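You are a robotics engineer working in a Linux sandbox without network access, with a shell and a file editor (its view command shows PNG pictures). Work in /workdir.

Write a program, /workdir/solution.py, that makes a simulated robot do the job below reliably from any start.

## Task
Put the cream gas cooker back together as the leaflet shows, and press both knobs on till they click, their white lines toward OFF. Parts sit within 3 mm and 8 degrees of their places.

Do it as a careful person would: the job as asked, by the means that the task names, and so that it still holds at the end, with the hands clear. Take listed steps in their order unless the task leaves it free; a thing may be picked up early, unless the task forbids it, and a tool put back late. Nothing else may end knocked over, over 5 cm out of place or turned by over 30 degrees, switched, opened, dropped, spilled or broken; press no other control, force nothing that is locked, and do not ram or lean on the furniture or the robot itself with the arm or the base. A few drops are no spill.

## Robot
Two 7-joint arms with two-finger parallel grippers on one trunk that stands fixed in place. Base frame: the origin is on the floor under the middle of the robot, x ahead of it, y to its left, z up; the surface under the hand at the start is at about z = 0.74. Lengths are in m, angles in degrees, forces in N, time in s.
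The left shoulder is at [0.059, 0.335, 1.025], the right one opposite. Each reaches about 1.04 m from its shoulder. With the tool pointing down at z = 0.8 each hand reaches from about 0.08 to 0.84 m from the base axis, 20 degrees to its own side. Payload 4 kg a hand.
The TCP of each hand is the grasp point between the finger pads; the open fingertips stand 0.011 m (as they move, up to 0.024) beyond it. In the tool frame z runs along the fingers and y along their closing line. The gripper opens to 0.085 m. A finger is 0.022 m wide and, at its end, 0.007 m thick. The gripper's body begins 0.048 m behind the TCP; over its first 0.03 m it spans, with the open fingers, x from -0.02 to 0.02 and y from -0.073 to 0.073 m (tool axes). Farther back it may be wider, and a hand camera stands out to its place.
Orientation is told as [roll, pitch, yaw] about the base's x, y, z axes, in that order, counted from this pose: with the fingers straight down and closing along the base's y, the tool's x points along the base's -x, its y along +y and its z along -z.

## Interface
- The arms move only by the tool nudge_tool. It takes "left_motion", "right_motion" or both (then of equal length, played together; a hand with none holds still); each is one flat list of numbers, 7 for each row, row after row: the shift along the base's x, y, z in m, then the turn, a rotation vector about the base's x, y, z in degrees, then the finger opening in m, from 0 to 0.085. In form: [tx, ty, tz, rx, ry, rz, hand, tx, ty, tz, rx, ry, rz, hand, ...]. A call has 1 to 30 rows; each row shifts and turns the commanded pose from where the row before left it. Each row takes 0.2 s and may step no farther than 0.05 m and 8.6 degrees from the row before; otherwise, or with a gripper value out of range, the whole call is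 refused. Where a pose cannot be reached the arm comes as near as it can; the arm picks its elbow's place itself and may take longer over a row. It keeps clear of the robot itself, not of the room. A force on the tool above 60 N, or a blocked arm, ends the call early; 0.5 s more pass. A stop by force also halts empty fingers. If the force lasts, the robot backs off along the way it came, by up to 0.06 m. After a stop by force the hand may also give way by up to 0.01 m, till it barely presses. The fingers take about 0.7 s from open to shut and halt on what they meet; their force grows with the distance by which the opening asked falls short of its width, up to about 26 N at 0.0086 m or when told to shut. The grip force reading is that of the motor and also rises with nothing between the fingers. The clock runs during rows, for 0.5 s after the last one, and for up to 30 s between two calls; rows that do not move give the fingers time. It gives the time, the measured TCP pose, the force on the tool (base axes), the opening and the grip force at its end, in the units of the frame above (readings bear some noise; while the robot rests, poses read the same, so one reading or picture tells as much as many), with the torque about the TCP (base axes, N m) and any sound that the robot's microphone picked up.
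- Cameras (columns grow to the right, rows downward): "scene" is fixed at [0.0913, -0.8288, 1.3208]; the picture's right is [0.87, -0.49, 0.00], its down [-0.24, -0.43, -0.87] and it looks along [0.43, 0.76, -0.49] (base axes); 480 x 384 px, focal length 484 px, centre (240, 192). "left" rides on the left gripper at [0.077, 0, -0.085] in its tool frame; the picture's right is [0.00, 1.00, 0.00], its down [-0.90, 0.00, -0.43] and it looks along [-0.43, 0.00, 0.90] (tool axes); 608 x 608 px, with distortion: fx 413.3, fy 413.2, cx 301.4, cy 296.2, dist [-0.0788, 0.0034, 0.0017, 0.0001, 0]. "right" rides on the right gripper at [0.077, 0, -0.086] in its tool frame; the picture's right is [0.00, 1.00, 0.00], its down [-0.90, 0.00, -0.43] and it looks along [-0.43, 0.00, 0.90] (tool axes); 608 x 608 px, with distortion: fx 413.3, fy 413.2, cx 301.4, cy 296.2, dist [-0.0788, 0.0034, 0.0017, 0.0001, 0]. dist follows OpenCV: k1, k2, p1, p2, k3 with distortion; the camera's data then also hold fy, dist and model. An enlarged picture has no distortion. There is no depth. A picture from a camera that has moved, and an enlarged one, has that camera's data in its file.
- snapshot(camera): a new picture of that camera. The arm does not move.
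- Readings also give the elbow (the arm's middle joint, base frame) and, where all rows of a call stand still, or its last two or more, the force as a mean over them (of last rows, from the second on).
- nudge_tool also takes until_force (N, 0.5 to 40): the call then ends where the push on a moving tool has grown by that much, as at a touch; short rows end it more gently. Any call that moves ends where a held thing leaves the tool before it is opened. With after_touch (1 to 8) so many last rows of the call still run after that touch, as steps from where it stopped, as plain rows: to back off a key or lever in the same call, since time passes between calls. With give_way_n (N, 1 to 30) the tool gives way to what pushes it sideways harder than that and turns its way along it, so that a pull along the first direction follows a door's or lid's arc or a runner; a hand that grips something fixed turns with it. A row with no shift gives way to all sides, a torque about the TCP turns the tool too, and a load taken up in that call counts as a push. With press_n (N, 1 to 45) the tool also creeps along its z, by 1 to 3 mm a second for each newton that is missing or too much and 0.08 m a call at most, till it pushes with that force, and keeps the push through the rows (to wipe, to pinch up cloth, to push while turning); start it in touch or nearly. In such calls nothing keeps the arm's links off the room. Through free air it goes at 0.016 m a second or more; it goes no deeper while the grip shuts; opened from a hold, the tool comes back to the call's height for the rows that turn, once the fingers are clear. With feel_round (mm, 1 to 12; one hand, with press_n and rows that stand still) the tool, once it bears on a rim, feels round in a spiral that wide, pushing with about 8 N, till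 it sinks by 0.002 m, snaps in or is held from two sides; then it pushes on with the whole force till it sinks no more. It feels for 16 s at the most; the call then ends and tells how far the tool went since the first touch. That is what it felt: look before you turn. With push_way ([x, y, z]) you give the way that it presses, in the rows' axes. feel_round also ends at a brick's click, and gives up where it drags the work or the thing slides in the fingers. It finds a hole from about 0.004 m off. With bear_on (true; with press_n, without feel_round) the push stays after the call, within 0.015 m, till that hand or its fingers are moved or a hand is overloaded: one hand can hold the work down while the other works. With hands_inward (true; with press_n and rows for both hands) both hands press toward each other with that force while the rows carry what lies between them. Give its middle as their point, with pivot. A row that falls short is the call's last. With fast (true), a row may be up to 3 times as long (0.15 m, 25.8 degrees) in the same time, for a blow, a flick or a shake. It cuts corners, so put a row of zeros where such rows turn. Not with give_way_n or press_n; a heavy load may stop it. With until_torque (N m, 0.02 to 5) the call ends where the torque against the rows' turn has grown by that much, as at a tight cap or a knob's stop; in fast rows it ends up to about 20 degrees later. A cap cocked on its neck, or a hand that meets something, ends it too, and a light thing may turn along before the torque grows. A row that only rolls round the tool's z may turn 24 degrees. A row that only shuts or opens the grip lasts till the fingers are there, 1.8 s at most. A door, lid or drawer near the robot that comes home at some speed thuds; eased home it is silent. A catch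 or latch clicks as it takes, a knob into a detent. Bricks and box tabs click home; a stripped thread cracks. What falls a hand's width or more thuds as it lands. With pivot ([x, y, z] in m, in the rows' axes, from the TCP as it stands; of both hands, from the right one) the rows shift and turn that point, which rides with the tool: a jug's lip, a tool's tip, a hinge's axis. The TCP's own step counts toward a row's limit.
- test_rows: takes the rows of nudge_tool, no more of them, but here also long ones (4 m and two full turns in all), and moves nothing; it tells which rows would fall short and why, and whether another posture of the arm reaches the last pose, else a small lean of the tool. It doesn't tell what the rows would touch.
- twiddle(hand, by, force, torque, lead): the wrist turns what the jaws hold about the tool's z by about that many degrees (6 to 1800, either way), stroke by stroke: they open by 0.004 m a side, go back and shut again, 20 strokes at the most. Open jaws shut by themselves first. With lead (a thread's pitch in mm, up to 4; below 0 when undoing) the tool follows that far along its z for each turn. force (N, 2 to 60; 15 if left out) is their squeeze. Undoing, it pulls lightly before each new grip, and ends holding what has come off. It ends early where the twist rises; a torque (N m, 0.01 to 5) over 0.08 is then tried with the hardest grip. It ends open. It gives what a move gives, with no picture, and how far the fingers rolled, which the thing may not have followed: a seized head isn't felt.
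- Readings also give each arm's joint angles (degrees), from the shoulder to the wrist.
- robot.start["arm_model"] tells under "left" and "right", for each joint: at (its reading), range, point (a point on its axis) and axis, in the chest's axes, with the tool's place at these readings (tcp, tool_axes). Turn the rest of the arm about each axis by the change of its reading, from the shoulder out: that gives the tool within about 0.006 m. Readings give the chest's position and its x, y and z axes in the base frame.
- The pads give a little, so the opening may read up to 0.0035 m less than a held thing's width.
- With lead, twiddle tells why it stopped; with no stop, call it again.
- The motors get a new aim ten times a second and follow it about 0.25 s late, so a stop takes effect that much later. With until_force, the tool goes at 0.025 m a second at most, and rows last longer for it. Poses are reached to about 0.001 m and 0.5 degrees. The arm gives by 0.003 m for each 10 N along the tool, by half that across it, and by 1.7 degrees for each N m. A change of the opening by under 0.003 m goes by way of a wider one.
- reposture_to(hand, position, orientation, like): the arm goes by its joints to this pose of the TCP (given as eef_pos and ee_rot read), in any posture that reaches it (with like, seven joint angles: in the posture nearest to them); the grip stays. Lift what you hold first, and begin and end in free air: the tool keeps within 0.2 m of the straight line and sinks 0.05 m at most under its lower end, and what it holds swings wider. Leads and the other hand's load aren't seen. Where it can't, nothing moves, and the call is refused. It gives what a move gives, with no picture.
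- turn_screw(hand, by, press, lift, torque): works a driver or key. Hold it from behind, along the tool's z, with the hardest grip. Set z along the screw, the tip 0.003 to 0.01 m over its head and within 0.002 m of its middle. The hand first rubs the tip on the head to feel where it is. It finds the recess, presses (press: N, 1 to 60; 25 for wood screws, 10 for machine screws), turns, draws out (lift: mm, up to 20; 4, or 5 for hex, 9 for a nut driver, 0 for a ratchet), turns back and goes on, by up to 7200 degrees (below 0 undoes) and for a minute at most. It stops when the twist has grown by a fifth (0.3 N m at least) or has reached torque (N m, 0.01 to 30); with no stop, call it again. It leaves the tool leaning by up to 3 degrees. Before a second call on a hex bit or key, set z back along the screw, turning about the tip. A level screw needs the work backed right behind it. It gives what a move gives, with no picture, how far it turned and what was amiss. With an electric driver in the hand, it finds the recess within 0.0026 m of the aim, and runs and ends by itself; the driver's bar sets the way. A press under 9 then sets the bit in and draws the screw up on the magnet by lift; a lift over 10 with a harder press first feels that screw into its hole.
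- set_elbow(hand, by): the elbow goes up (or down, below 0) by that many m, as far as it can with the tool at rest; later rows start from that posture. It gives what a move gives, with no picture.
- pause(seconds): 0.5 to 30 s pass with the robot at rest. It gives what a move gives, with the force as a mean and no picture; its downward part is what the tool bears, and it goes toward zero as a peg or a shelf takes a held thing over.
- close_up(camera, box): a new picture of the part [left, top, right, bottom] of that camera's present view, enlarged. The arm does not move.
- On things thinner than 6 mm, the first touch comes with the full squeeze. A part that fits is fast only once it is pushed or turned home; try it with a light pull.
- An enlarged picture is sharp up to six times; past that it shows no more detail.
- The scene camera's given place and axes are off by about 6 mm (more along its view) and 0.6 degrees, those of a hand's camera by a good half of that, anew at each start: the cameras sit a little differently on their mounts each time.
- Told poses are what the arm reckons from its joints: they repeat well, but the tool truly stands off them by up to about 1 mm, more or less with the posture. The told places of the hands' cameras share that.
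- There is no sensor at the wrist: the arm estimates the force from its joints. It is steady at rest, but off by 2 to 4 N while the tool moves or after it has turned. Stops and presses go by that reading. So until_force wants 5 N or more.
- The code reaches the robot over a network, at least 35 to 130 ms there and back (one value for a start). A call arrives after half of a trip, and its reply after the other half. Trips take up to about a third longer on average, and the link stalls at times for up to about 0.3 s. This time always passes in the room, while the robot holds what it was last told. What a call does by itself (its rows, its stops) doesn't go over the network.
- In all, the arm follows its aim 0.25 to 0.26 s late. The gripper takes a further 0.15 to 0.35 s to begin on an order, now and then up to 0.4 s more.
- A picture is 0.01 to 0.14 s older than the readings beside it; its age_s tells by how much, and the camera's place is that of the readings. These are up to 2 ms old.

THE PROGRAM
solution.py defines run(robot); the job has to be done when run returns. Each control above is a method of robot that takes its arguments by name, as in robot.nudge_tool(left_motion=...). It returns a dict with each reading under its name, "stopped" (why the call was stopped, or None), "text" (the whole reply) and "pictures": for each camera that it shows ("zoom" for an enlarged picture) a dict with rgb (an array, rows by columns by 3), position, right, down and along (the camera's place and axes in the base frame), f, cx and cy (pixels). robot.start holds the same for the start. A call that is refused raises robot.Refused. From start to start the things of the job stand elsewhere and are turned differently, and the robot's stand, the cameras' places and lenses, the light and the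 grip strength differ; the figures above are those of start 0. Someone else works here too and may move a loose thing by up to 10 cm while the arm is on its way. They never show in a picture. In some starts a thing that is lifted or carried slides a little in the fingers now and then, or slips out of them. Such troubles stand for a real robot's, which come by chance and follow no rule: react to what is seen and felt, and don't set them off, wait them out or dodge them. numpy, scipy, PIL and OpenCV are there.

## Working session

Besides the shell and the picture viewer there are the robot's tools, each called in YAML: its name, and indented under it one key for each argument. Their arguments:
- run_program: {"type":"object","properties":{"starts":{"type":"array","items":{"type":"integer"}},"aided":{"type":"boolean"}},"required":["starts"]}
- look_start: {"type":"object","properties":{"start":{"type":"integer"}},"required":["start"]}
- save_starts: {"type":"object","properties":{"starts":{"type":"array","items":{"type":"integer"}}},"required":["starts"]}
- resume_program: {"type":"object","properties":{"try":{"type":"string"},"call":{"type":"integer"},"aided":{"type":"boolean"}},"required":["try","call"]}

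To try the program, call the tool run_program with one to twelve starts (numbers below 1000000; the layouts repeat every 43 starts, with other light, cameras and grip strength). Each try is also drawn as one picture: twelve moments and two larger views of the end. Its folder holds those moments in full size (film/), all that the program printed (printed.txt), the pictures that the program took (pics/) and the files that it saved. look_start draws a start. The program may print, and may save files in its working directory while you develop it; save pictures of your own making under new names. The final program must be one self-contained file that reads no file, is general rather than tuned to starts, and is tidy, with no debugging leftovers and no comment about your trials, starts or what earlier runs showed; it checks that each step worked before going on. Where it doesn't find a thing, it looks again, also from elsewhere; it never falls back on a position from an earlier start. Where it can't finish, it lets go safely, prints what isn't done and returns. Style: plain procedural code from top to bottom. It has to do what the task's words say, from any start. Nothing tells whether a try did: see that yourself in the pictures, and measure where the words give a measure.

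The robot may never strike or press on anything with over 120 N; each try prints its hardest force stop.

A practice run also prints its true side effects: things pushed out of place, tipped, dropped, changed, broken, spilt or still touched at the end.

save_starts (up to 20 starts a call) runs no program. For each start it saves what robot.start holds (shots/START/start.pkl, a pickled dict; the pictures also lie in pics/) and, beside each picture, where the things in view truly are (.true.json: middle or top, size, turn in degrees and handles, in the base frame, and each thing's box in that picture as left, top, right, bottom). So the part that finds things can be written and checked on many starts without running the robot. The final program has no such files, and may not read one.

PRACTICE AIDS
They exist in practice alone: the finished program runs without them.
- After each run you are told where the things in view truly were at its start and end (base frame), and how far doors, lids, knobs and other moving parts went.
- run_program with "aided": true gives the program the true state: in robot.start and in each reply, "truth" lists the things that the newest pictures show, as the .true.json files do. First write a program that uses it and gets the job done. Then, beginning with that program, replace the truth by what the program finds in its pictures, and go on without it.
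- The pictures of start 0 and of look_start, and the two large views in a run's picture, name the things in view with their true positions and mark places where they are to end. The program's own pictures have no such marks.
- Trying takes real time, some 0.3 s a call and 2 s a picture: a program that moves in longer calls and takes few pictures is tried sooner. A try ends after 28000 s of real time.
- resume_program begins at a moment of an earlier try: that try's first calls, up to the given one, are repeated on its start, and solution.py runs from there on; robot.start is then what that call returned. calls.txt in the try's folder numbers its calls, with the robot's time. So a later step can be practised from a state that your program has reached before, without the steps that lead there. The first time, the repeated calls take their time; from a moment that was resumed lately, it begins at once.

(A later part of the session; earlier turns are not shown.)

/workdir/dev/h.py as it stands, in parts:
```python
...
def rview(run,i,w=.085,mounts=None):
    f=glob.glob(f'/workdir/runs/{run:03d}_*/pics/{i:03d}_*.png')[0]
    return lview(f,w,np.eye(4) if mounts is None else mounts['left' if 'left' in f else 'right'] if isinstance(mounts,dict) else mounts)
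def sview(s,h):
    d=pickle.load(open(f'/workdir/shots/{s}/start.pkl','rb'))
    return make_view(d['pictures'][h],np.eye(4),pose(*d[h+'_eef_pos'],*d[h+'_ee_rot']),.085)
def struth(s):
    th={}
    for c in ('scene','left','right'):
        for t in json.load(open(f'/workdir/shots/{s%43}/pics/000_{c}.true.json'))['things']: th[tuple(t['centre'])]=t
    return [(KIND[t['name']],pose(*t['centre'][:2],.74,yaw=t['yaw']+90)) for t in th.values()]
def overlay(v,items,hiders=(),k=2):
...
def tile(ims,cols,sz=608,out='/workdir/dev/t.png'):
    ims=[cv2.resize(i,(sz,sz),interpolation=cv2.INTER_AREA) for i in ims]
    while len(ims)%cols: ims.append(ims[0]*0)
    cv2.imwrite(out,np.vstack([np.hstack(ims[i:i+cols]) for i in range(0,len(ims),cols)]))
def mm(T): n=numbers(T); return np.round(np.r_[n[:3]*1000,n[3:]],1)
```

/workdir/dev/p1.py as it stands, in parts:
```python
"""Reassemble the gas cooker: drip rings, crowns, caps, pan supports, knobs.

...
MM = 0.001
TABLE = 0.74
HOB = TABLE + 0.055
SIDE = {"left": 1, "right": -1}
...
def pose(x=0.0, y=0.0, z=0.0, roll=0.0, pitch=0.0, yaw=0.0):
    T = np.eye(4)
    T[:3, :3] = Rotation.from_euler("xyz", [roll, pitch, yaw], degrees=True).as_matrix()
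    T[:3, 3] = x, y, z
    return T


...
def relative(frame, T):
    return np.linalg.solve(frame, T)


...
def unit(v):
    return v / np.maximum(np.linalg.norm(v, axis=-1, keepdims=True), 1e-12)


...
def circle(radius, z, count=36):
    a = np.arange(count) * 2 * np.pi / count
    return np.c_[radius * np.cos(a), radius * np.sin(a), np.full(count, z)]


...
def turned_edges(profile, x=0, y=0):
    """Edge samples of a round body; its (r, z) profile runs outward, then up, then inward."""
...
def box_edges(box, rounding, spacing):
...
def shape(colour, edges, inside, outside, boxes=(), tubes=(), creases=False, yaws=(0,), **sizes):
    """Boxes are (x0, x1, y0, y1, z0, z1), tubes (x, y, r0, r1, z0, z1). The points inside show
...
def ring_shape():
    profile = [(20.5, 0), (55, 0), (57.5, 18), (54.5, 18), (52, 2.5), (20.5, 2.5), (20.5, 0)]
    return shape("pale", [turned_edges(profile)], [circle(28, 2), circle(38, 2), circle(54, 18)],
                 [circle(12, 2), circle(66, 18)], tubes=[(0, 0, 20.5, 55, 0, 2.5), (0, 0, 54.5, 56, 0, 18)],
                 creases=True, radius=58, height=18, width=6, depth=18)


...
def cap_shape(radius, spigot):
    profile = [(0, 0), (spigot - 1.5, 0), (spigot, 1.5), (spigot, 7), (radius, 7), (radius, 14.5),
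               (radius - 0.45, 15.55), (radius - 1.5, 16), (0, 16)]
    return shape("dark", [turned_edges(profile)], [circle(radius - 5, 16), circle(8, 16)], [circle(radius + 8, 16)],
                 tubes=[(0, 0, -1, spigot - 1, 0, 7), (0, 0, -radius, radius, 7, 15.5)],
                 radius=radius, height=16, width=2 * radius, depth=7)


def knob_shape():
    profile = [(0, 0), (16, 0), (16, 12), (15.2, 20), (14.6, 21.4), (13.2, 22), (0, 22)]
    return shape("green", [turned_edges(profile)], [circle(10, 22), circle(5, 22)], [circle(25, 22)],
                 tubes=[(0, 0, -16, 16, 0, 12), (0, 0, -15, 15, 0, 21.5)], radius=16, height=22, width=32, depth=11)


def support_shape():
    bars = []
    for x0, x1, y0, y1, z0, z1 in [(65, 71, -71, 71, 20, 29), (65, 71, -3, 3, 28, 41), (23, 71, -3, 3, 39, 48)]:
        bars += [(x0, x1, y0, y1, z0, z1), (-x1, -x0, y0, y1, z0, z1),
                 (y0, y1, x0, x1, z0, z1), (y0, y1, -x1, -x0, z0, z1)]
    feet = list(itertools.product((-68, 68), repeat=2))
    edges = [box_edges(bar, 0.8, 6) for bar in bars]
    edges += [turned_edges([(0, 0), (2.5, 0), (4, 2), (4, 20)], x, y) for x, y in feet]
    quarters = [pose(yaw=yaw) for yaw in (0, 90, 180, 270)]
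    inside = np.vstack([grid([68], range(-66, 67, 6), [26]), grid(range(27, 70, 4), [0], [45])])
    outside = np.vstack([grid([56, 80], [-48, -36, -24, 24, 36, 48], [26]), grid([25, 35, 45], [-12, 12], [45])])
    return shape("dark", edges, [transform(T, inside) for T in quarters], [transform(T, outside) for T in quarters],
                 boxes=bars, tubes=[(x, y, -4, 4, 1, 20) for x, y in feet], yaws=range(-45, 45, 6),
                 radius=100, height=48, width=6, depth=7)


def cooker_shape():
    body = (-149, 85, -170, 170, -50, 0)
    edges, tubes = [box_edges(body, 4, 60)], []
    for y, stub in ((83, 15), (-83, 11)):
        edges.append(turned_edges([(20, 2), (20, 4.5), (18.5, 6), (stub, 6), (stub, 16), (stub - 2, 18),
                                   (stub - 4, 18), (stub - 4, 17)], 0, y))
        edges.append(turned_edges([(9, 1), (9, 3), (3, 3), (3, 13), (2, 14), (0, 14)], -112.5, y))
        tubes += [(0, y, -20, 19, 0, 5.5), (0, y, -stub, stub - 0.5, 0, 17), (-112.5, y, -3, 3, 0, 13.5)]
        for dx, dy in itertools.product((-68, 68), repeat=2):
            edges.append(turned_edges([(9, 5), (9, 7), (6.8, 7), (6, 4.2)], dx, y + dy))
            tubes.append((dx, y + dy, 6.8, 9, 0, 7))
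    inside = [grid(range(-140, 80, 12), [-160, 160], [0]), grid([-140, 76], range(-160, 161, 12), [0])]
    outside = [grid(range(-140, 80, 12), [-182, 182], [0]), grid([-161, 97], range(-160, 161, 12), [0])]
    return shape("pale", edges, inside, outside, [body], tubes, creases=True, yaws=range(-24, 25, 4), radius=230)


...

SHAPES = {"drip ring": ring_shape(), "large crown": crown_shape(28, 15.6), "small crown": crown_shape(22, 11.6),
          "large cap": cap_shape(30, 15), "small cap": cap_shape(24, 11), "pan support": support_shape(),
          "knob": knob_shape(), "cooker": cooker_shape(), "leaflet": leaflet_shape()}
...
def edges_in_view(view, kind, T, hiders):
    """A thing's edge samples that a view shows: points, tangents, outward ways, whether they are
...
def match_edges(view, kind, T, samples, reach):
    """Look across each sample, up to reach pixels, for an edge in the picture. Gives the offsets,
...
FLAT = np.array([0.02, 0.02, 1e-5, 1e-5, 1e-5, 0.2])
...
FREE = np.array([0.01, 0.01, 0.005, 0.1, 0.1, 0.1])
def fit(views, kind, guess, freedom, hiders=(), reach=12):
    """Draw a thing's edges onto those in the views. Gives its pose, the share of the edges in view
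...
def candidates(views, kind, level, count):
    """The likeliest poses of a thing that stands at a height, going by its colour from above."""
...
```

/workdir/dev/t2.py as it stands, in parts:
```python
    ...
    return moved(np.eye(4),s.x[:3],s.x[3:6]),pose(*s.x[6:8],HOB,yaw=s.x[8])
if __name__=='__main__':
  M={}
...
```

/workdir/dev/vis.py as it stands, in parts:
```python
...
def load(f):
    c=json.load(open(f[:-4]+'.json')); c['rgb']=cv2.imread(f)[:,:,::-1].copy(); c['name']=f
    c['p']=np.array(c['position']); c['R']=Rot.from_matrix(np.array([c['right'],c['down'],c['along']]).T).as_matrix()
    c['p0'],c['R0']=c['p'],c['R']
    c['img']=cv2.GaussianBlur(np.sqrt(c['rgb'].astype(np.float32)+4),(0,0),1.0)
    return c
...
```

View /workdir/dev/t.png

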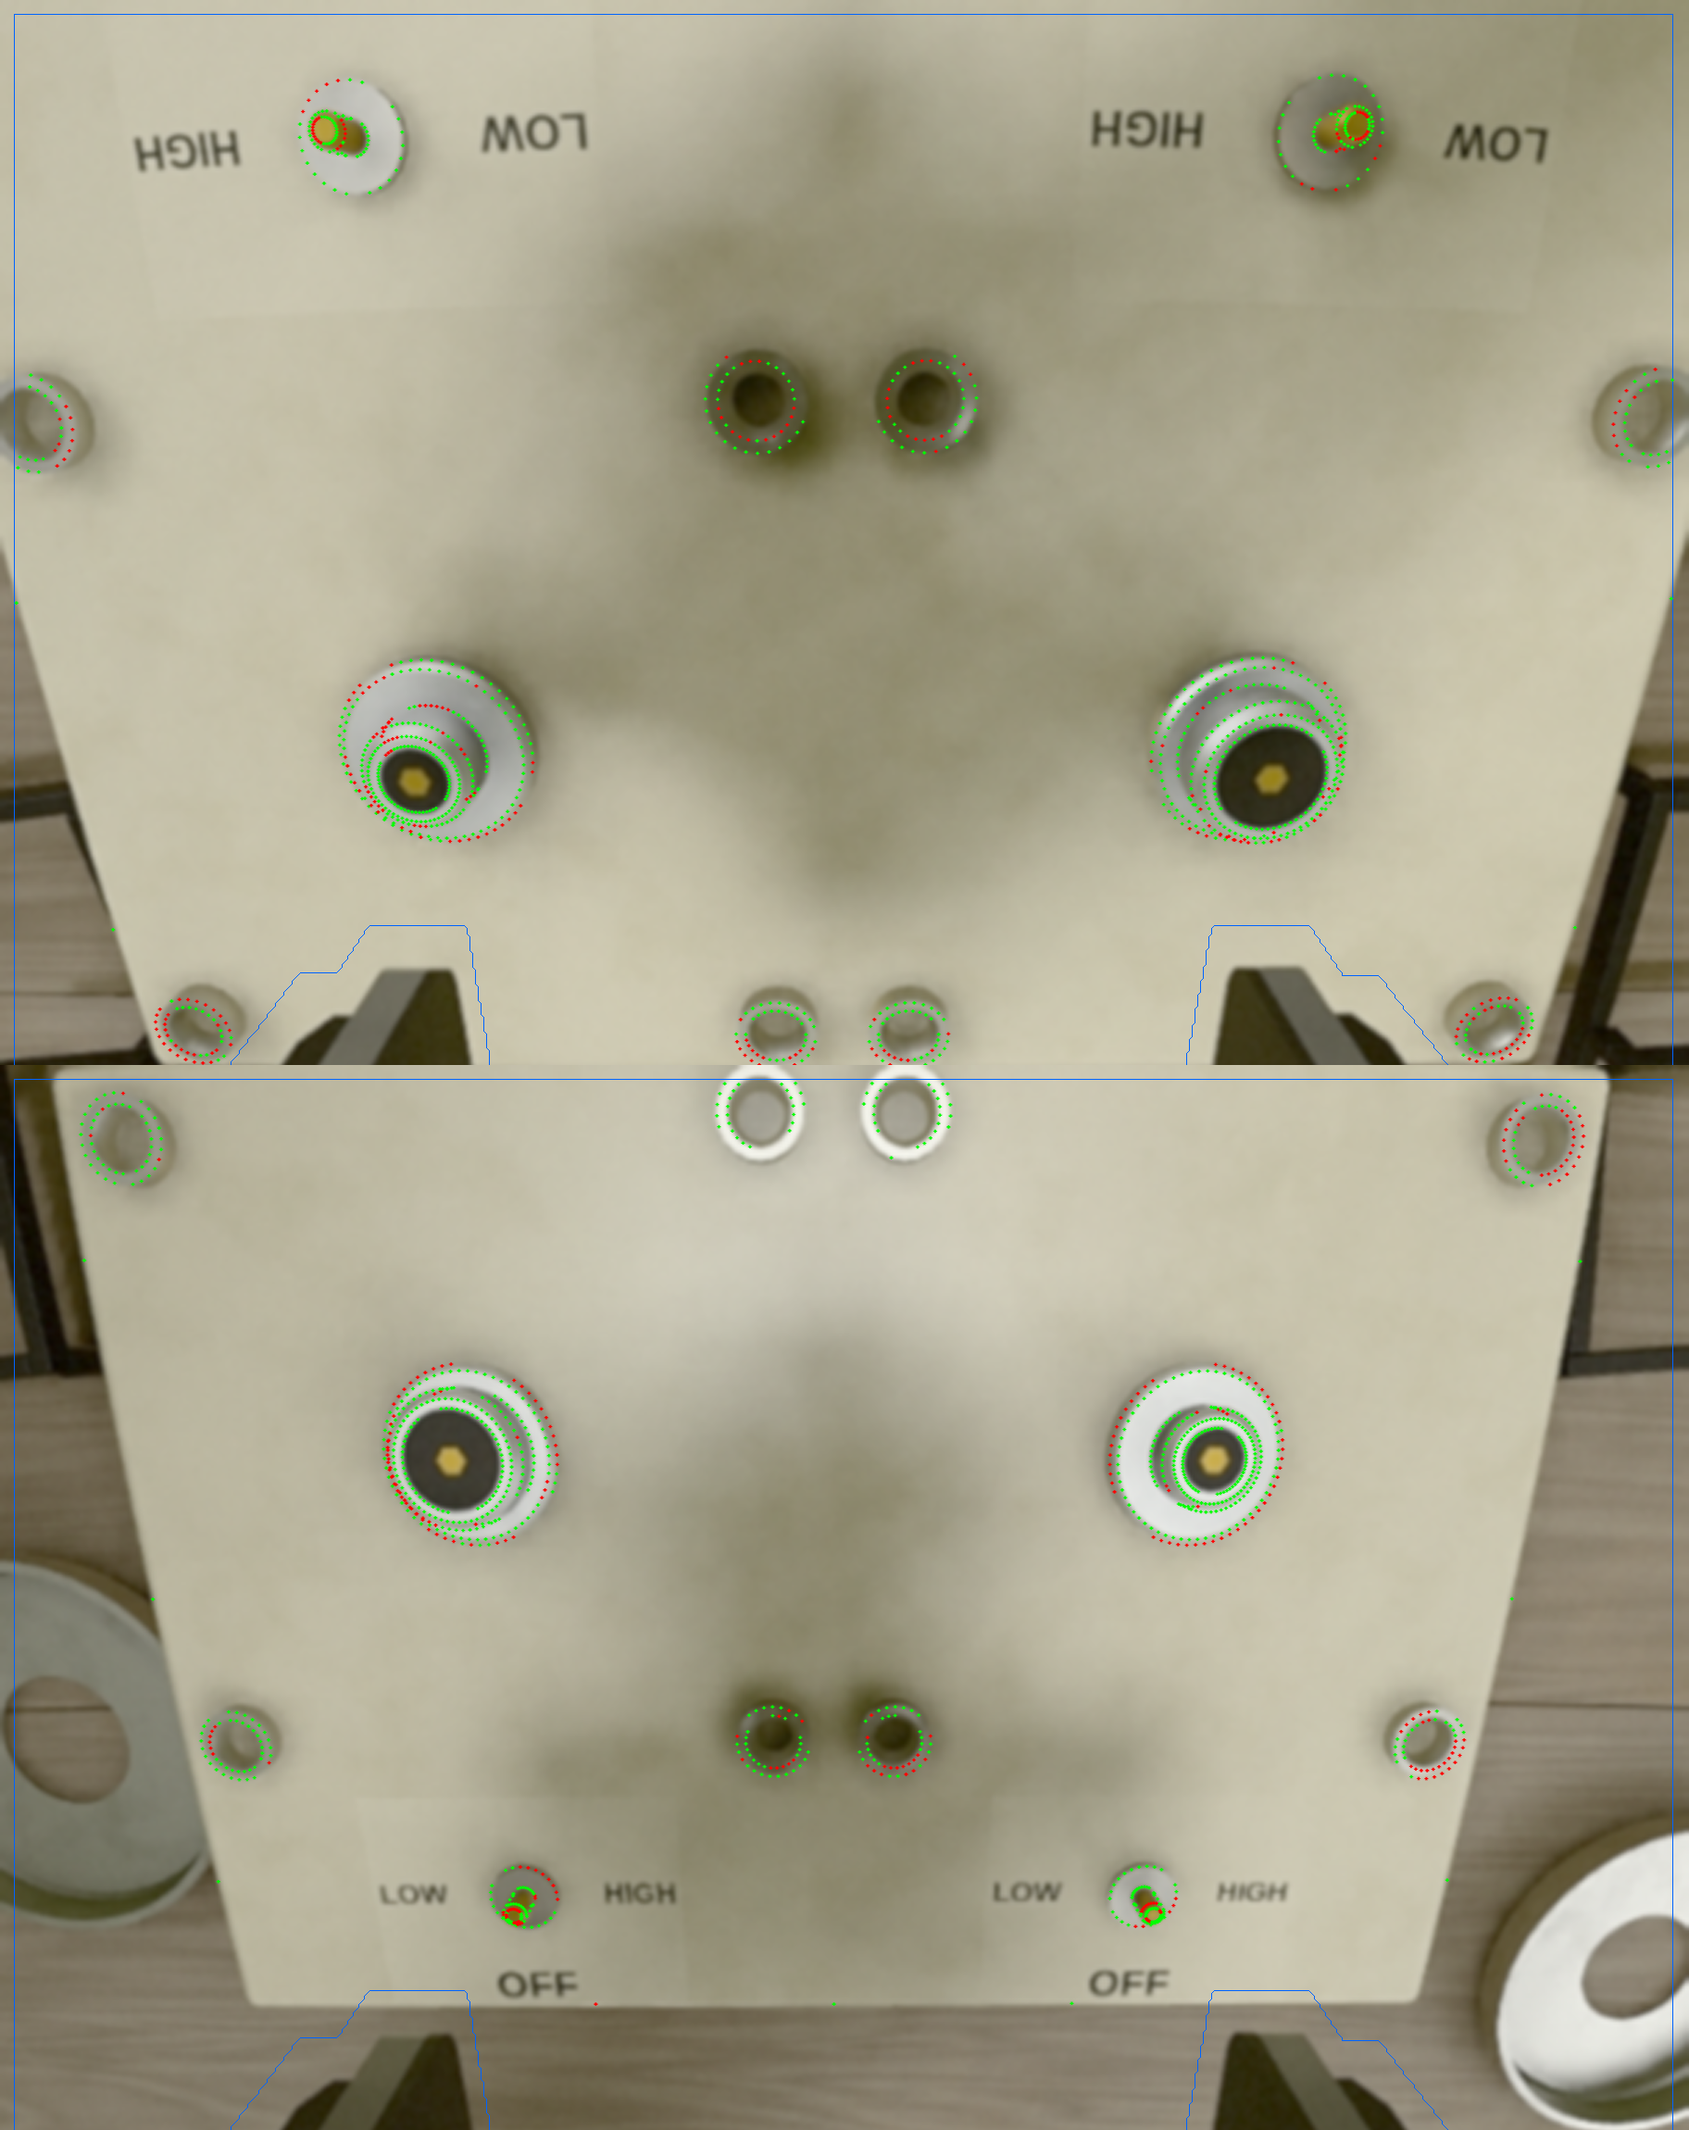

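```bash
cd /workdir/dev; python3 - <<'E'
import re
s=open('p1.py').read()
s=s.replace("edges.append(turned_edges([(9, 5), (9, 7), (6.8, 7), (6, 4.2)], dx, y + dy))\n            tubes.append((dx, y + dy, 6.8, 9, 0, 7))","edges.append(turned_edges([(10, 0), (9, 0), (9, 6), (6.8, 6), (6, 4.2)], dx, y + dy))\n            tubes.append((dx, y + dy, 6.8, 9, 0, 6))")
s=s.replace("[(20, 2), (20, 4.5)","[(21, 0), (20, 0), (20, 4.5)")
s=s.replace("(65, 71, -71, 71, 20, 29), (65, 71, -3, 3, 28, 41), (23, 71, -3, 3, 39, 48)","(65, 71, -71, 71, 24, 32), (65, 71, -3, 3, 31, 44), (23, 71, -3, 3, 43, 51)").replace("(4, 2), (4, 20)]","(4, 2), (4, 24)]").replace("-4, 4, 1, 20)","-4, 4, 1, 24)").replace("height=48","height=51").replace("[26])","[29])").replace("[45])","[48])").replace("box_edges(body, 4, 60)","box_edges(body, 4, 15)")
open('p1.py','w').write(s)
E
python3 t2.py | grep cal; cat > t3.py <<'E'
from h import *
M=pickle.load(open('M0.pkl','rb'))
def groups(kind,VT,keyf,dirs):
    G={}
    for v,T in VT:
        s=edges_in_view(v,kind,T,()); 
        if len(s[0])<3: continue
        reach=max(2,round(v['focal'][0]/413*1.5))
        o,va,J=match_edges(v,kind,T,s,reach)
        for p,oo,a,j in zip(s[0]/MM,o,va,J):
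            k=keyf(p); G.setdefault(k,[]).append((a,oo/reach,dirs(p)@(j[:3]@T[:3,:3])*MM/reach))
    for k in sorted(G):
        a=np.array([g[0] for g in G[k]]); o=np.array([g[1] for g in G[k]])[a]; J=np.array([g[2] for g in G[k]])[a]
        if a.sum()<8: print(k,'few',len(a)); continue
        s=least_squares(lambda x:np.r_[J@x-o,x*.05],np.zeros(J.shape[1]),loss='cauchy',f_scale=.15)
        print(k,len(a),round(a.mean(),2),s.x,np.round(np.median(abs(s.fun)),2))
if __name__=='__main__':
  V=[rview(7,i,mounts=M) for i in (73,85,94,104,114,123)]
  T,m,s=fit(V,'cooker',pose(.54,0,HOB),FLAT,reach=3); print(mm(T),m)
  def key(p):
    if abs(p[1])>165 and -145<p[0]<82: return 'side',int(np.sign(p[1])),p[2]>-5
    if p[0]>82 or p[0]<-145: return 'end',int(np.sign(p[0])),p[2]>-5
    if p[0]<-100: return 'spindle',int(p[2]>4)+int(p[2]>12.9)
    if abs(p[0])<25: return 'burner',int(p[2]>1)+int(p[2]>7)+int(p[2]>17)
    return 'cup',int(np.sign(p[0])),abs(p[1])>80,p[2]>5.5
  groups('cooker',[(v,T) for v in V],key,lambda p:np.diag([1,np.sign(p[1]),1]))
  rad=lambda p:np.array([[*unit(p[:2]),0],[0,0,1]])
  rk=lambda p:(round(float(np.hypot(*p[:2])),1),round(float(p[2]),1))
  tr=struth(0)
  for kind,y,l in (('drip ring',-1,[(6,18),(6,19),(6,28),(6,29),(8,19),(8,21)]),('large crown',-1,[(6,23),(6,24),(6,33),(6,34),(8,66),(8,69)]),('small cap',-1,[(6,23),(6,25),(6,33),(6,35),(8,138),(8,140)]),('knob',-1,[(6,20),(6,30),(8,234),(8,236)]),('large cap',1,[(8,114),(8,116),(8,90)]),('small crown',1,[(8,90),(8,93)]),('pan support',-1,[(6,23),(6,26),(6,33),(6,36),(8,161),(8,163)])):
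    V=[rview(*a,mounts=M) for a in l]; g=[t for k,t in tr if k==kind and t[1,3]*y>0][0]
    VT=[]
    print('==',kind,mm(g))
    for v in V:
        T,m,s=fit([v],kind,g,FLAT,reach=12); print(mm(T),round(m,2),round(s,2),'free',mm(fit([v],kind,T,FREE,reach=4)[0])); VT.append((v,T))
    if kind!='pan support': groups(kind,VT,rk,rad)
    else:
        def key(p):
            a,b=sorted(abs(p[:2]))
            if p[2]<24: return ('leg',int(p[2]>3))
            if p[2]<32 and (abs(p[2]-24.2)<.01 or abs(p[2]-31.8)<.01): return ('frame',round(b),round(p[2]))
            if p[2]>43: return ('prong',round(p[2]),b<23.5)
            return ('o',)
        groups(kind,VT,key,lambda p:np.array([[np.sign(p[0]),np.sign(p[1]),0],[0,0,1]]))
E
python3 t3.py | sed 's/np.True_/T/g;s/np.False_/F/g'
```

```text
cal [-0.64  1.96 -2.11] [-0.03  0.21 -0.27] [539.33  -0.15] 0.3351670164134608 -2.0209385356430062e-10 rms 0.4768652154319412
cal [-0.64  1.96 -2.11] [-0.03  0.21 -0.27] [539.33  -0.15] 0.33532464427987857 -2.0390654280707222e-10 rms 0.47587961318927696
cal [-0.64  1.94 -1.58] [-0.03  0.21 -0.27] [539.33  -0.15] 0.3345426343604494 -0.0020374002398389672 rms 0.4758530621939389
cal [-0.37  4.68 -8.83] [ 0.25 -0.   -0.03] [540.3    0.14] 0.06366689542772974 -8.240606224480342e-10 rms 1.0147484920028462
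cal [-0.49  5.21 -9.39] [0.3  0.02 0.02] [540.27   0.15] 0.02910341119503624 -2.121666678268536e-10 rms 0.2416286793978828
cal [-0.49  5.2  -8.6 ] [0.3  0.02 0.02] [540.28   0.14] 0.025116999450545217 -0.0030427164030788554 rms 0.2303062683278289
[540.3   0.1 795.   -0.    0.    0. ] 0.7942216981132075
('burner', 0) 489 0.94 [-0.07  0.06 -0.76] 0.24
('burner', 1) 1648 0.94 [ 0.04  0.02 -0.04] 0.15
('burner', 2) 697 0.97 [ 0.   -0.04  0.13] 0.13
('burner', 3) 1400 0.96 [ 0.06  0.03 -0.19] 0.1
('cup', -1, F, F) 205 0.95 [0.24 0.07 0.35] 0.2
('cup', -1, F, T) 601 0.83 [ 0.04 -0.05 -0.12] 0.17
('cup', -1, T, F) 184 0.95 [ 0.07 -0.06  0.1 ] 0.07
('cup', -1, T, T) 485 0.92 [ 0.03  0.08 -0.17] 0.14
('cup', 1, F, F) 206 0.94 [ 0.04  0.03 -0.15] 0.1
('cup', 1, F, T) 590 0.92 [ 0.2   0.01 -0.52] 0.12
('cup', 1, T, F) 175 1.0 [ 0.   -0.   -0.08] 0.07
('cup', 1, T, T) 480 0.94 [ 0.17  0.26 -0.53] 0.16
('end', -1, T) 94 0.76 [-1.39  0.   -1.01] 0.06
('end', 1, T) 76 1.0 [ 0.7  -0.   -1.72] 0.03
('side', -1, T) 47 1.0 [ 0.    0.72 -1.43] 0.04
('side', 1, T) 76 1.0 [ 0.    0.5  -1.37] 0.06
('spindle', 0) 412 0.94 [-0.45  0.1   0.11] 0.12
('spindle', 1) 66 1.0 [-0.36 -0.03  0.  ] 0.12
('spindle', 2) 549 0.93 [-0.3   0.01  0.29] 0.25
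== drip ring [ 373. -278.  740.    0.   -0.    4.]
[ 372.  -277.3  740.     0.    -0.     4. ] 0.82 1.0 free [ 371.8 -277.9  741.8    0.3   -0.1    4. ]
[ 372.1 -277.4  740.    -0.     0.     4. ] 0.43 1.0 free [ 371.7 -278.2  742.3    0.    -0.5    4. ]
[ 372.3 -277.9  740.    -0.     0.     5.9] 0.77 1.0 free [ 370.9 -278.5  741.6   -0.1   -0.1    5.8]
[ 372.3 -277.9  740.     0.     0.     4.8] 0.52 1.0 free [ 370.8 -278.5  741.8   -0.     0.2    5.7]
[ 372.1 -277.2  740.    -0.    -0.     3.9] 0.8 1.0 free [ 371.2 -277.4  741.6    0.2   -0.6    3.9]
[ 372.5 -277.7  740.    -0.    -0.    -1.8] 0.56 0.9 free [ 371.7 -278.1  741.4   -0.4   -0.    -3.5]
(20.5, 2.5) 368 1.0 [ 0.27 -0.37] 0.08
(52.0, 2.5) 306 0.94 [ 0.3  -0.62] 0.07
(52.2, 4.1) few 5
(52.3, 4.1) few 1
(52.8, 7.2) few 6
(53.2, 10.2) few 4
(53.3, 10.2) few 2
(53.8, 13.3) few 6
(54.2, 16.4) few 5
(54.3, 16.4) few 1
(54.5, 18.0) 357 0.87 [ 0.55 -0.74] 0.09
(55.2, 1.5) 10 1.0 [ 0.56 -0.07] 0.3
(55.6, 4.5) 10 0.8 [ 0.92 -0.12] 0.23
(56.0, 7.5) 10 0.8 [ 0.76 -0.1 ] 0.17
(56.5, 10.5) 10 0.8 [ 0.87 -0.11] 0.13
(56.9, 13.5) few 10
(57.3, 16.5) few 10
(57.5, 18.0) 384 0.89 [ 0.78 -0.84] 0.09
== large crown [ 532. -409.  740.    0.   -0.  151.]
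[ 532.3 -408.6  740.     0.    -0.   151.4] 0.91 1.0 free [ 532.3 -409.   739.     0.6   -0.2  151.6]
[ 532.2 -408.6  740.     0.    -0.   153. ] 0.92 1.0 free [ 532.2 -408.7  739.7    0.1   -0.1  152. ]
[ 531.9 -408.9  740.     0.     0.   150.3] 0.92 1.0 free [ 532.1 -409.   739.8    0.3    0.1  150.2]
[ 531.5 -409.2  740.     0.    -0.   152.6] 0.98 1.0 free [ 531.4 -409.3  740.     0.2   -0.   153.1]
[ 532.2 -408.3  740.     0.     0.   153.8] 0.85 1.0 free [ 532.3 -408.4  739.6   -0.     0.1  154. ]
[ 532.5 -408.3  740.     0.    -0.   152.2] 0.94 1.0 free [ 532.5 -408.4  739.9    0.1   -0.1  151.9]
(15.6, 1.5) 208 0.93 [ 0.01 -0.  ] 0.07
(15.6, 3.0) few 6
(15.6, 6.1) few 6
(15.6, 9.2) few 6
(15.6, 12.3) few 8
(15.6, 15.4) 12 0.92 [-0.4  0. ] 0.13
(15.6, 18.5) 12 0.92 [-0.07  0.  ] 0.05
(15.6, 20.0) 376 0.99 [-0.04  0.05] 0.04
(28.0, 0.0) 179 0.94 [-0.03 -0.08] 0.06
(28.0, 1.7) 12 0.92 [-0.31  0.  ] 0.02
(28.0, 5.0) 12 1.0 [-0.18  0.  ] 0.11
(28.0, 8.3) 12 1.0 [-0.26  0.  ] 0.12
(28.0, 11.7) 12 1.0 [-0.15  0.  ] 0.08
(28.0, 15.0) 12 1.0 [-0.08  0.  ] 0.05
(28.0, 18.3) 12 1.0 [-0.03  0.  ] 0.03
(28.0, 20.0) 359 1.0 [-0.01 -0.06] 0.04
== small cap [ 628. -424.  740.    0.   -0.   31.]
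[ 627.4 -423.3  740.     0.     0.    31.4] 1.0 1.0 free [ 628.  -423.8  737.4    1.4    0.5   31.3]
[ 627.4 -423.4  740.     0.     0.    28.7] 0.5 1.0 free [ 627.8 -423.7  738.2    0.8    0.5   28.6]
[ 626.  -423.5  740.     0.     0.    29.8] 0.84 1.0 free [ 628.7 -424.5  738.     0.4    1.    30. ]
[ 626.5 -424.1  740.    -0.    -0.    33.9] 0.36 1.0 free [ 628.  -424.7  738.1    0.6    0.8   34. ]
[ 627.2 -423.9  740.     0.     0.    31.3] 1.0 1.0 free [ 627.2 -423.7  739.     2.6    0.3   31.5]
[ 627.5 -423.8  740.    -0.    -0.    30.4] 0.57 1.0 free [ 627.9 -424.1  738.3    0.5    0.3   30.6]
(23.5, 15.6) 15 1.0 [-0.16 -0.74] 0.07
(23.6, 15.6) 105 1.0 [-0.18 -0.76] 0.06
(24.0, 7.0) 190 0.96 [-0.1  -0.13] 0.08
(24.0, 8.9) 12 1.0 [-0.05  0.  ] 0.04
(24.0, 12.6) 12 0.92 [-0.02  0.  ] 0.06
(24.0, 14.5) 122 0.99 [-0.1  -0.59] 0.04
== knob [ 445. -396.  740.    0.   -0.    5.]
[ 444.2 -395.8  740.     0.     0.     4.1] 0.77 1.0 free [ 444.2 -395.8  739.7    0.6    1.1    5.3]
[ 444.1 -396.2  740.    -0.     0.     5.3] 0.88 1.0 free [ 444.  -396.2  740.    -0.1    0.3    7. ]
[ 444.1 -396.   740.    -0.    -0.     2.7] 0.78 1.0 free [ 444.2 -396.2  740.1   -0.9   -0.8    3. ]
[ 443.8 -396.7  740.     0.    -0.     4.7] 0.87 1.0 free [ 444.1 -396.5  740.4    1.    -1.1    4.7]
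(14.6, 21.4) 45 1.0 [ 0.21 -0.21] 0.02
(15.2, 20.0) 47 1.0 [-0.04  0.37] 0.05
(15.4, 18.0) 10 1.0 [-0.04 -0.  ] 0.07
(15.8, 14.0) 10 1.0 [-0.08 -0.01] 0.11
(16.0, 0.0) 86 0.99 [0.03 0.02] 0.02
(16.0, 1.5) 8 1.0 [-0.14  0.  ] 0.17
(16.0, 4.5) 8 1.0 [-0.23  0.  ] 0.1
(16.0, 7.5) 8 1.0 [-0.17  0.  ] 0.04
(16.0, 10.5) 8 1.0 [-0.1  0. ] 0.11
(16.0, 12.0) 14 0.93 [-0.06  0.08] 0.05
== large cap [456. 418. 740.   0.   0. -33.]
[455.9 418.3 740.   -0.    0.  -32.2] 0.96 1.0 free [456.  418.3 738.9  -1.5   0.3 -32. ]
[455.8 418.8 740.   -0.    0.  -31.4] 0.53 1.0 free [456.3 418.8 738.6  -0.6   0.1 -31.4]
[455.7 418.5 740.   -0.    0.  -32.9] 0.93 1.0 free [456.7 418.7 738.2  -0.8   0.4 -32.9]
(29.5, 15.6) 11 1.0 [-0.42 -0.34] 0.04
(29.6, 15.6) 40 1.0 [ 0.59 -1.74] 0.08
(30.0, 7.0) 84 0.94 [-0.14  0.12] 0.1
(30.0, 8.9) few 6
(30.0, 12.6) few 6
(30.0, 14.5) 81 1.0 [ 0.02 -0.74] 0.06
== small crown [360. 393. 740.   0.  -0.  43.]
[360.2 393.6 740.    0.    0.   43.2] 0.93 1.0 free [360.3 393.7 739.5   0.1   0.   43.2]
[360.  393.6 740.   -0.   -0.   42.4] 0.96 1.0 free [360.  393.5 740.   -0.1   0.   42.2]
(11.6, 1.5) 66 0.95 [-0.03  0.15] 0.06
(11.6, 3.0) few 2
(11.6, 6.1) few 2
(11.6, 9.2) few 2
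(11.6, 12.3) few 4
(11.6, 15.4) few 4
(11.6, 18.5) few 4
(11.6, 20.0) 113 1.0 [-0.03  0.07] 0.04
(22.0, 0.0) 54 0.96 [-0.04 -0.24] 0.09
(22.0, 1.7) few 4
(22.0, 5.0) few 4
(22.0, 8.3) few 4
(22.0, 11.7) few 4
(22.0, 15.0) few 4
(22.0, 18.3) few 4
(22.0, 20.0) 110 1.0 [ 0.04 -0.12] 0.04
== pan support [ 638. -247.  740.    0.    0.  -83.]
[ 636.9 -246.5  740.    -0.     0.   -82.9] 0.91 0.98 free [ 637.5 -246.2  738.7   -0.     0.2  -82.8]
[ 636.7 -246.5  740.    -0.    -0.   -82.9] 0.58 0.98 free [ 637.1 -246.3  739.5   -0.3    0.   -82.8]
[ 636.2 -247.   740.    -0.    -0.   -82.8] 0.74 1.0 free [ 637.5 -246.8  738.9    0.    -0.1  -82.9]
[ 635.8 -247.2  740.    -0.    -0.   -82.9] 0.45 1.0 free [ 636.5 -247.2  739.2   -0.1   -0.2  -82.9]
[ 637.7 -246.9  740.    -0.     0.   -82.8] 0.75 1.0 free [ 637.7 -246.9  739.8   -0.1    0.2  -82.8]
[ 637.9 -247.1  740.     0.     0.   -82.8] 0.55 0.98 free [ 637.9 -247.   739.8   -0.1    0.1  -82.8]
('frame', 65, 24) 319 0.89 [-0.18 -1.3 ] 0.06
('frame', 65, 32) 108 0.97 [-0.36 -0.2 ] 0.08
('frame', 71, 24) 82 1.0 [-0.36 -1.64] 0.06
('frame', 71, 32) 395 0.93 [ 0.07 -0.44] 0.08
('leg', 0) 164 0.91 [-0.18  0.12] 0.11
('leg', 1) 186 0.94 [-0.21  0.  ] 0.12
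('o',) 60 0.85 [-0.17  0.  ] 0.1
('prong', 43, F) 102 0.95 [ 0.02 -1.37] 0.11
('prong', 47, F) 18 1.0 [-0.17  0.  ] 0.1
('prong', 47, T) 24 0.92 [0.03 0.  ] 0.42
('prong', 51, F) 168 0.95 [ 0.18 -0.3 ] 0.09
```

```bash
cd /workdir/dev; python3 - <<'E'
s=open('p1.py').read()
def R(a,b):
    global s
    assert a in s,a
    s=s.replace(a,b)
R("[(21, 0), (20, 0), (20, 4.5)","[(20, 2), (20, 4.5)")
R("-112.5","-113")
R("body = (-149, 85, -170, 170, -50, 0)","body = (-150, 85, -170, 170, -50, -1.8)"); R("box_edges(body, 4, 15)","box_edges(body, 2, 15)")
R("[(20.5, 0), (55, 0), (57.5, 18), (54.5, 18), (52, 2.5), (20.5, 2.5), (20.5, 0)]","[(20.7, 0), (55.5, 0), (58, 17.5), (55, 17.5), (52.3, 2), (20.7, 2), (20.7, 0)]")
R("tubes=[(0, 0, 20.5, 55, 0, 2.5), (0, 0, 54.5, 56, 0, 18)]","tubes=[(0, 0, 20.7, 55, 0, 2), (0, 0, 55, 56, 0, 17.5)]")
R("""(radius, 14.5),
               (radius - 0.45, 15.55), (radius - 1.5, 16), (0, 16)]""","""(radius, 13.8),
               (radius - 0.6, 14.8), (radius - 2, 15.4), (0, 16)]""")
R("radius, 7, 15.5)","radius, 7, 14.8)")
R("(16, 12), (15.2, 20), (14.6, 21.4)","(15.9, 12), (15.2, 20.3), (14.7, 21.3)")
R("(65, 71, -71, 71, 24, 32), (65, 71, -3, 3, 31, 44), (23, 71, -3, 3, 43, 51)","(65, 71, -71, 71, 22, 32), (65, 71, -3, 3, 31, 43), (23, 71, -3, 3, 42, 51)")
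R("(4, 2), (4, 24)]","(3.8, 2), (3.8, 22)]"); R("-4, 4, 1, 24)","-4, 4, 1, 22)")
open('p1.py','w').write(s)
E
cat > t4.py <<'E'
from h import *
C={}
for s in range(43):
    V=[sview(s,h) for h in SIDE]; t=time.time()
    d=pickle.load(open(f'/workdir/shots/{s}/start.pkl','rb'))
    c=candidates(V,'cooker',HOB,3)
    fs=[fit([v],'cooker',c[0],FREE,reach=20) for v in V]
    L=[t for k,t in struth(s) if k=='leaflet'][0]
    l=candidates(V,'leaflet',TABLE,1)
    b=max(fs,key=lambda f:f[1]*f[2]); C[s]=pose(round((b[0][0,3]-.04)/.05)*.05+.04,round(b[0][1,3]/.05)*.05,HOB)
    print(s,mm(c[0])[[0,1,5]],mm(b[0]),np.round([f[1:] for f in fs],2).ravel(),'L',mm(relative(C[s],L))[[0,1,5]],mm(relative(L,l[0]))[[0,1,5]] if l else None,[(int(d[h+'_eef_pos'][2]*100),int(d[h+'_joint angles'][6])) for h in SIDE])
pickle.dump(C,open('C.pkl','wb'))
E
python3 t4.py
```

```text
Traceback (most recent call last):
  File "/workdir/dev/t4.py", line 8, in <module>
    L=[t for k,t in struth(s) if k=='leaflet'][0]
      ~~~~~~~~~~~~~~~~~~~~~~~~~~~~~~~~~~~~~~~~^^^
IndexError: list index out of range
```

```bash
cd /workdir/dev; cat ../shots/0/pics/000_right.true.json | head -c 1500; echo; grep -l leaflet ../shots/*/pics/*.true.json | wc -l; sed -i "s/^    L=.*$//; s/'L',mm(relative(C\[s\],L))\[\[0,1,5\]\],mm(relative(L,l\[0\]))/'L',mm(relative(C[s],l[0]))/" t4.py; python3 t4.py
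```

```text
{"time_s": 0.0, "things": [{"name": "steel drip ring", "centre": [0.456, 0.239, 0.749], "size": [0.116, 0.113, 0.018], "yaw": 50.0, "tilt": 0, "foot_top_z": [0.74, 0.758], "box": [592, 149, 629, 256]}, {"name": "large brass burner crown", "centre": [0.532, -0.409, 0.75], "size": [0.056, 0.056, 0.02], "yaw": 61.0, "tilt": 0, "foot_top_z": [0.74, 0.76], "box": [6, 242, 66, 297]}, {"name": "large black burner cap", "centre": [0.456, 0.418, 0.748], "size": [0.06, 0.06, 0.016], "yaw": -123.0, "tilt": 0, "foot_top_z": [0.74, 0.756]}, {"name": "iron pan support", "centre": [0.63, 0.27, 0.765], "size": [0.144, 0.144, 0.051], "yaw": -88.0, "tilt": 0, "foot_top_z": [0.74, 0.791], "box": [543, 293, 629, 412]}, {"name": "steel drip ring", "centre": [0.373, -0.278, 0.749], "size": [0.116, 0.113, 0.018], "yaw": -86.0, "tilt": 0, "foot_top_z": [0.74, 0.758], "box": [59, 38, 191, 176]}, {"name": "small brass burner crown", "centre": [0.36, 0.393, 0.75], "size": [0.044, 0.044, 0.02], "yaw": -47.0, "tilt": 0, "foot_top_z": [0.74, 0.76]}, {"name": "small black burner cap", "centre": [0.628, -0.424, 0.748], "size": [0.048, 0.048, 0.016], "yaw": -59.0, "tilt": 0, "foot_top_z": [0.74, 0.756], "box": [25, 325, 67, 362]}, {"name": "iron pan support", "centre": [0.638, -0.247, 0.765], "size": [0.144, 0.144, 0.051], "yaw": -173.0, "tilt": 0, "foot_top_z": [0.74, 0.791], "box": [109, 287, 261, 421]}, {"name": "green cooker knob", "centre": [0.598, 0.419, 0.751], "size": [0.032, 0.032, 0.022], "yaw": -8
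18
0 [542.   0.   0.] [538.   -0.5 791.8  -0.1   0.3   0. ] [0.72 0.48 0.76 0.99] L [-145.   -9.    0.] [(103, 164), (107, 141)]
1 [590.  54.   0.] [588.1  51.6 796.2  -0.2  -0.    0.3] [0.7  0.67 0.73 0.97] L [-144.   31.    0.] [(111, 168), (109, 142)]
2 [590.  -6.   0.] [591.8   1.  792.6  -0.3  -0.3   0.4] [0.66 0.82 0.79 0.68] L [-141.  -27.    0.] [(110, 152), (102, 143)]
3 [593.  39.   0.] [589.7  45.4 798.8   0.   -0.1  -0.2] [0.78 0.49 0.73 0.99] L [-141.   -2.    0.] [(104, 148), (110, 142)]
4 [599.  57.   0.] [597.6  51.7 793.   -0.2  -0.6   0. ] [0.18 0.39 0.74 0.97] L [-135.   -5.    0.] [(104, -154), (110, 142)]
5 [635.  -3.   0.] [637.7  -4.2 792.9  -0.3  -0.1  -0.2] [0.67 0.83 0.63 0.77] L [-143.   33.    0.] [(111, 154), (108, 142)]
6 [542.  45.   0.] [548.5  47.5 792.4   0.1  -0.9  -0.2] [0.66 0.34 0.68 0.75] L [-133.   -8.    0.] [(109, -147), (103, 135)]
7 [584.  -6.   0.] [583.8  -0.  796.4   0.1  -0.    0.2] [0.75 0.61 0.71 0.9 ] L [-147.  -30.    0.] [(108, 149), (106, 141)]
8 [638.  -6.   0.] [640.5   0.2 795.1   0.3   0.3   0.2] [0.71 0.3  0.62 0.79] L [-143.  -36.    0.] [(103, -161), (110, 143)]
9 [635.   0.   0.] [639.7   3.3 793.1   0.3   0.1  -0.3] [0.79 0.39 0.67 0.77] L [-140.  -18.    0.] [(104, 156), (106, 139)]
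10 [494.  51.   0.] [492.1  51.3 794.5  -0.1  -0.3   0.1] [0.84 0.05 0.76 0.99] L [-140.   28.    0.] [(103, -140), (106, 135)]
11 [584.  -6.   0.] [590.8  -0.8 790.9  -0.    0.1   0.2] [0.67 0.8  0.74 0.77] L [-144.  -24.    0.] [(111, 158), (101, 142)]
12 [683.   0.   0.] [691.6  -1.7 794.4   0.   -0.2  -0.3] [0.74 0.34 0.66 0.75] L [-142.   30.    0.] [(103, 155), (111, 144)]
13 [494.  45.   0.] [490.   48.4 799.4   0.   -0.3  -0.1] [0.81 0.54 0.8  0.81] L [-155.   19.    3.] [(103, 146), (104, 140)]
14 [587.  57.   0.] [595.6  50.5 794.4  -1.7  -2.    0.3] [0.55 0.57 0.19 0.77] L [-144.  -32.    0.] [(107, -160), (103, 138)]
15 [680.   0.   0.] [687.3  -3.3 791.3   0.    0.1  -0.2] [0.74 0.32 0.69 0.79] L [-142.  -15.    0.] [(101, 155), (108, 141)]
16 [542.  -3.   0.] [539.6  -5.3 792.1  -0.3   0.4  -0.3] [0.7  0.47 0.72 1.  ] L [-142.   -9.    0.] [(106, 162), (105, 151)]
17 [686.   9.   0.] [690.3   0.  794.6  -0.9  -1.5  -1.7] [0.67 0.29 0.48 0.82] L [-139.   33.    0.] [(104, -163), (102, 142)]
18 [539.  -3.  -4.] [537.8   0.1 787.5  -0.2   0.3  -0.1] [0.88 0.11 0.68 0.95] L [-145.    0.    0.] [(101, -148), (106, 140)]
19 [593.  51.   0.] [594.5  50.2 788.4   0.1  -0.2  -0.3] [0.81 0.48 0.76 0.86] L [-138.   31.    0.] [(102, 164), (103, 138)]
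20 [584.  48.   0.] [591.   52.5 798.3   0.3  -0.1   0.2] [0.75 0.65 0.69 0.75] L [-144.  -23.    0.] [(107, 157), (104, 135)]
21 [638.   6.   0.] [641.1  -2.6 802.3   0.2  -0.3  -0.1] [0.52 0.25 0.73 0.79] L [-137.  -15.    0.] [(102, 163), (108, 141)]
22 [683.   0.   0.] [692.3   2.5 796.5   0.   -0.2   0.1] [0.44 0.29 0.71 0.69] L [-136.   27.    0.] [(101, 153), (104, 141)]
23 [593.  -9.   0.] [592.2  -0.8 798.6  -0.2  -0.2   0.3] [0.77 0.56 0.67 0.98] L [-141.   -6.    0.] [(106, 153), (111, 142)]
24 [677.   0.   0.] [686.    0.9 793.8   0.1   0.2  -0.1] [0.41 0.32 0.7  0.72] L [-142.   -6.    0.] [(102, 153), (106, 139)]
25 [542.  -6.   0.] [536.8  -0.6 801.2   0.3  -0.2  -0.3] [0.73 0.74 0.78 0.99] L [-145.    3.    0.] [(110, 161), (105, 140)]
26 [641.   0.   0.] [638.3  -1.8 790.   -0.2   0.1   0.2] [0.63 0.18 0.77 0.88] L [-143.   -3.    0.] [(102, -160), (103, 142)]
27 [635.  -3.   0.] [641.3  -0.6 792.   -0.2  -0.4   0.3] [0.78 0.45 0.73 0.75] L [-146.   21.    0.] [(106, 153), (105, 142)]
28 [587.  51.   0.] [593.1  52.4 796.4  -0.1  -0.4  -0.2] [0.73 0.43 0.72 0.77] L [-138.  -11.    3.] [(110, -157), (110, 138)]
29 [539.  45.   0.] [538.8  51.1 790.6   0.1   0.1   0.2] [0.77 0.19 0.77 0.81] L [-142.   -2.    0.] [(101, -153), (107, 135)]
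30 [545.   0.   0.] [538.6  -1.8 797.6  -0.    0.    0.3] [0.74 0.82 0.81 0.59] L [-145.  -33.    0.] [(107, 148), (101, 139)]
31 [635.   3.   0.] [637.7   0.4 800.1   0.2  -0.5  -0.1] [0.55 0.38 0.64 0.79] L [-146.  -24.    0.] [(103, 161), (107, 140)]
32 [545.  -6.   0.] [543.    2.3 792.9   0.5  -0.3   0.2] [0.69 0.75 0.68 1.  ] L [-139.   30.    0.] [(110, 159), (109, 142)]
33 [590.  57.   0.] [590.6  53.6 792.5  -0.2  -0.2   0.2] [0.66 0.56 0.26 0.82] L [-141.  -26.    0.] [(107, 170), (105, 139)]
34 [548.  -9.   0.] [542.9  -2.2 796.7   0.2  -0.1  -0.2] [0.64 0.57 0.77 0.95] L [-142.  -30.    0.] [(107, 149), (103, 139)]
35 [638.   6.   0.] [635.1  -2.6 800.   -0.   -0.1   0.2] [0.47 0.38 0.76 0.72] L [-146.  -15.    0.] [(106, -161), (101, 143)]
36 [548.   3.   0.] [544.4   0.2 790.8   0.1  -0.4   0.3] [0.66 0.13 0.67 0.95] L [-139.   -6.    0.] [(101, -169), (109, 142)]
37 [593.  51.   0.] [587.9  53.3 793.6   0.2  -0.1  -0.1] [0.71 0.58 0.75 0.98] L [-144.  -29.    0.] [(106, 149), (111, 141)]
38 [590.  39.   0.] [593.2  47.2 797.8   0.   -0.    0.1] [0.81 0.31 0.71 0.77] L [-135.  -29.    0.] [(102, -157), (111, 137)]
39 [590.  -3.   0.] [591.2   1.7 787.    0.1   0.1  -0.2] [0.75 0.49 0.79 0.92] L [-144.    6.    0.] [(100, 158), (100, 142)]
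40 [641.   0.   0.] [645.3   1.  795.9  -0.2  -0.7   0.1] [0.77 0.57 0.68 0.81] L [-140.  -24.    0.] [(106, 153), (109, 142)]
41 [545.   3.   0.] [543.3   1.3 788.4   0.    0.2  -0.2] [0.7  0.53 0.78 0.82] L [-148.   -3.    0.] [(109, -168), (102, 141)]
42 [593.  45.   0.] [592.   48.6 798.   -0.   -0.3  -0.5] [0.31 0.14 0.74 0.99] L [-141.   -2.    0.] [(102, -140), (111, 142)]
```

```bash
cd /workdir/dev; cat > t5.py <<'E'
from h import *
C=pickle.load(open('C.pkl','rb')); ims=[]
for s in range(43):
    L=[t for k,t in struth(s) if k=='leaflet']
    if L: print(s,mm(relative(C[s],L[0]))[[0,1,5]],end='; ')
M=pickle.load(open('M0.pkl','rb'))
ims=[overlay(rview(*a,mounts=M),[],k=1) for a in ((6,3),(6,10))]
im=np.full((608,608,3),255,np.uint8); col={'drip ring':(150,150,150),'pan support':(0,0,0),'knob':(0,160,0),'leaflet':(255,0,0)}
P=lambda x,y:(int(304-y*520),int(330-x*520))
cv2.rectangle(im,P(-.15,-.17),P(.085,.17),(0,0,255))
for x in np.arange(-.3,.41,.1):
    for y in np.arange(-.5,.51,.1): cv2.drawMarker(im,P(x,y),(255,0,255),0,5)
for s in range(43):
    for k,t in struth(s):
        x,y=relative(C[s],t)[:2,3]; cv2.circle(im,P(x,y),3,col.get(k,(0,150,255)),-1)
tile(ims+[im],3)
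E
python3 t5.py
```

```text
11 [309.  38.  -4.]; 13 [ 289. -101.   -5.]; 29 [303. 114.   0.]; 34 [301. -28.  -4.]; 39 [294. 117.  -1.]; 41 [324. -50.   0.]; 
```

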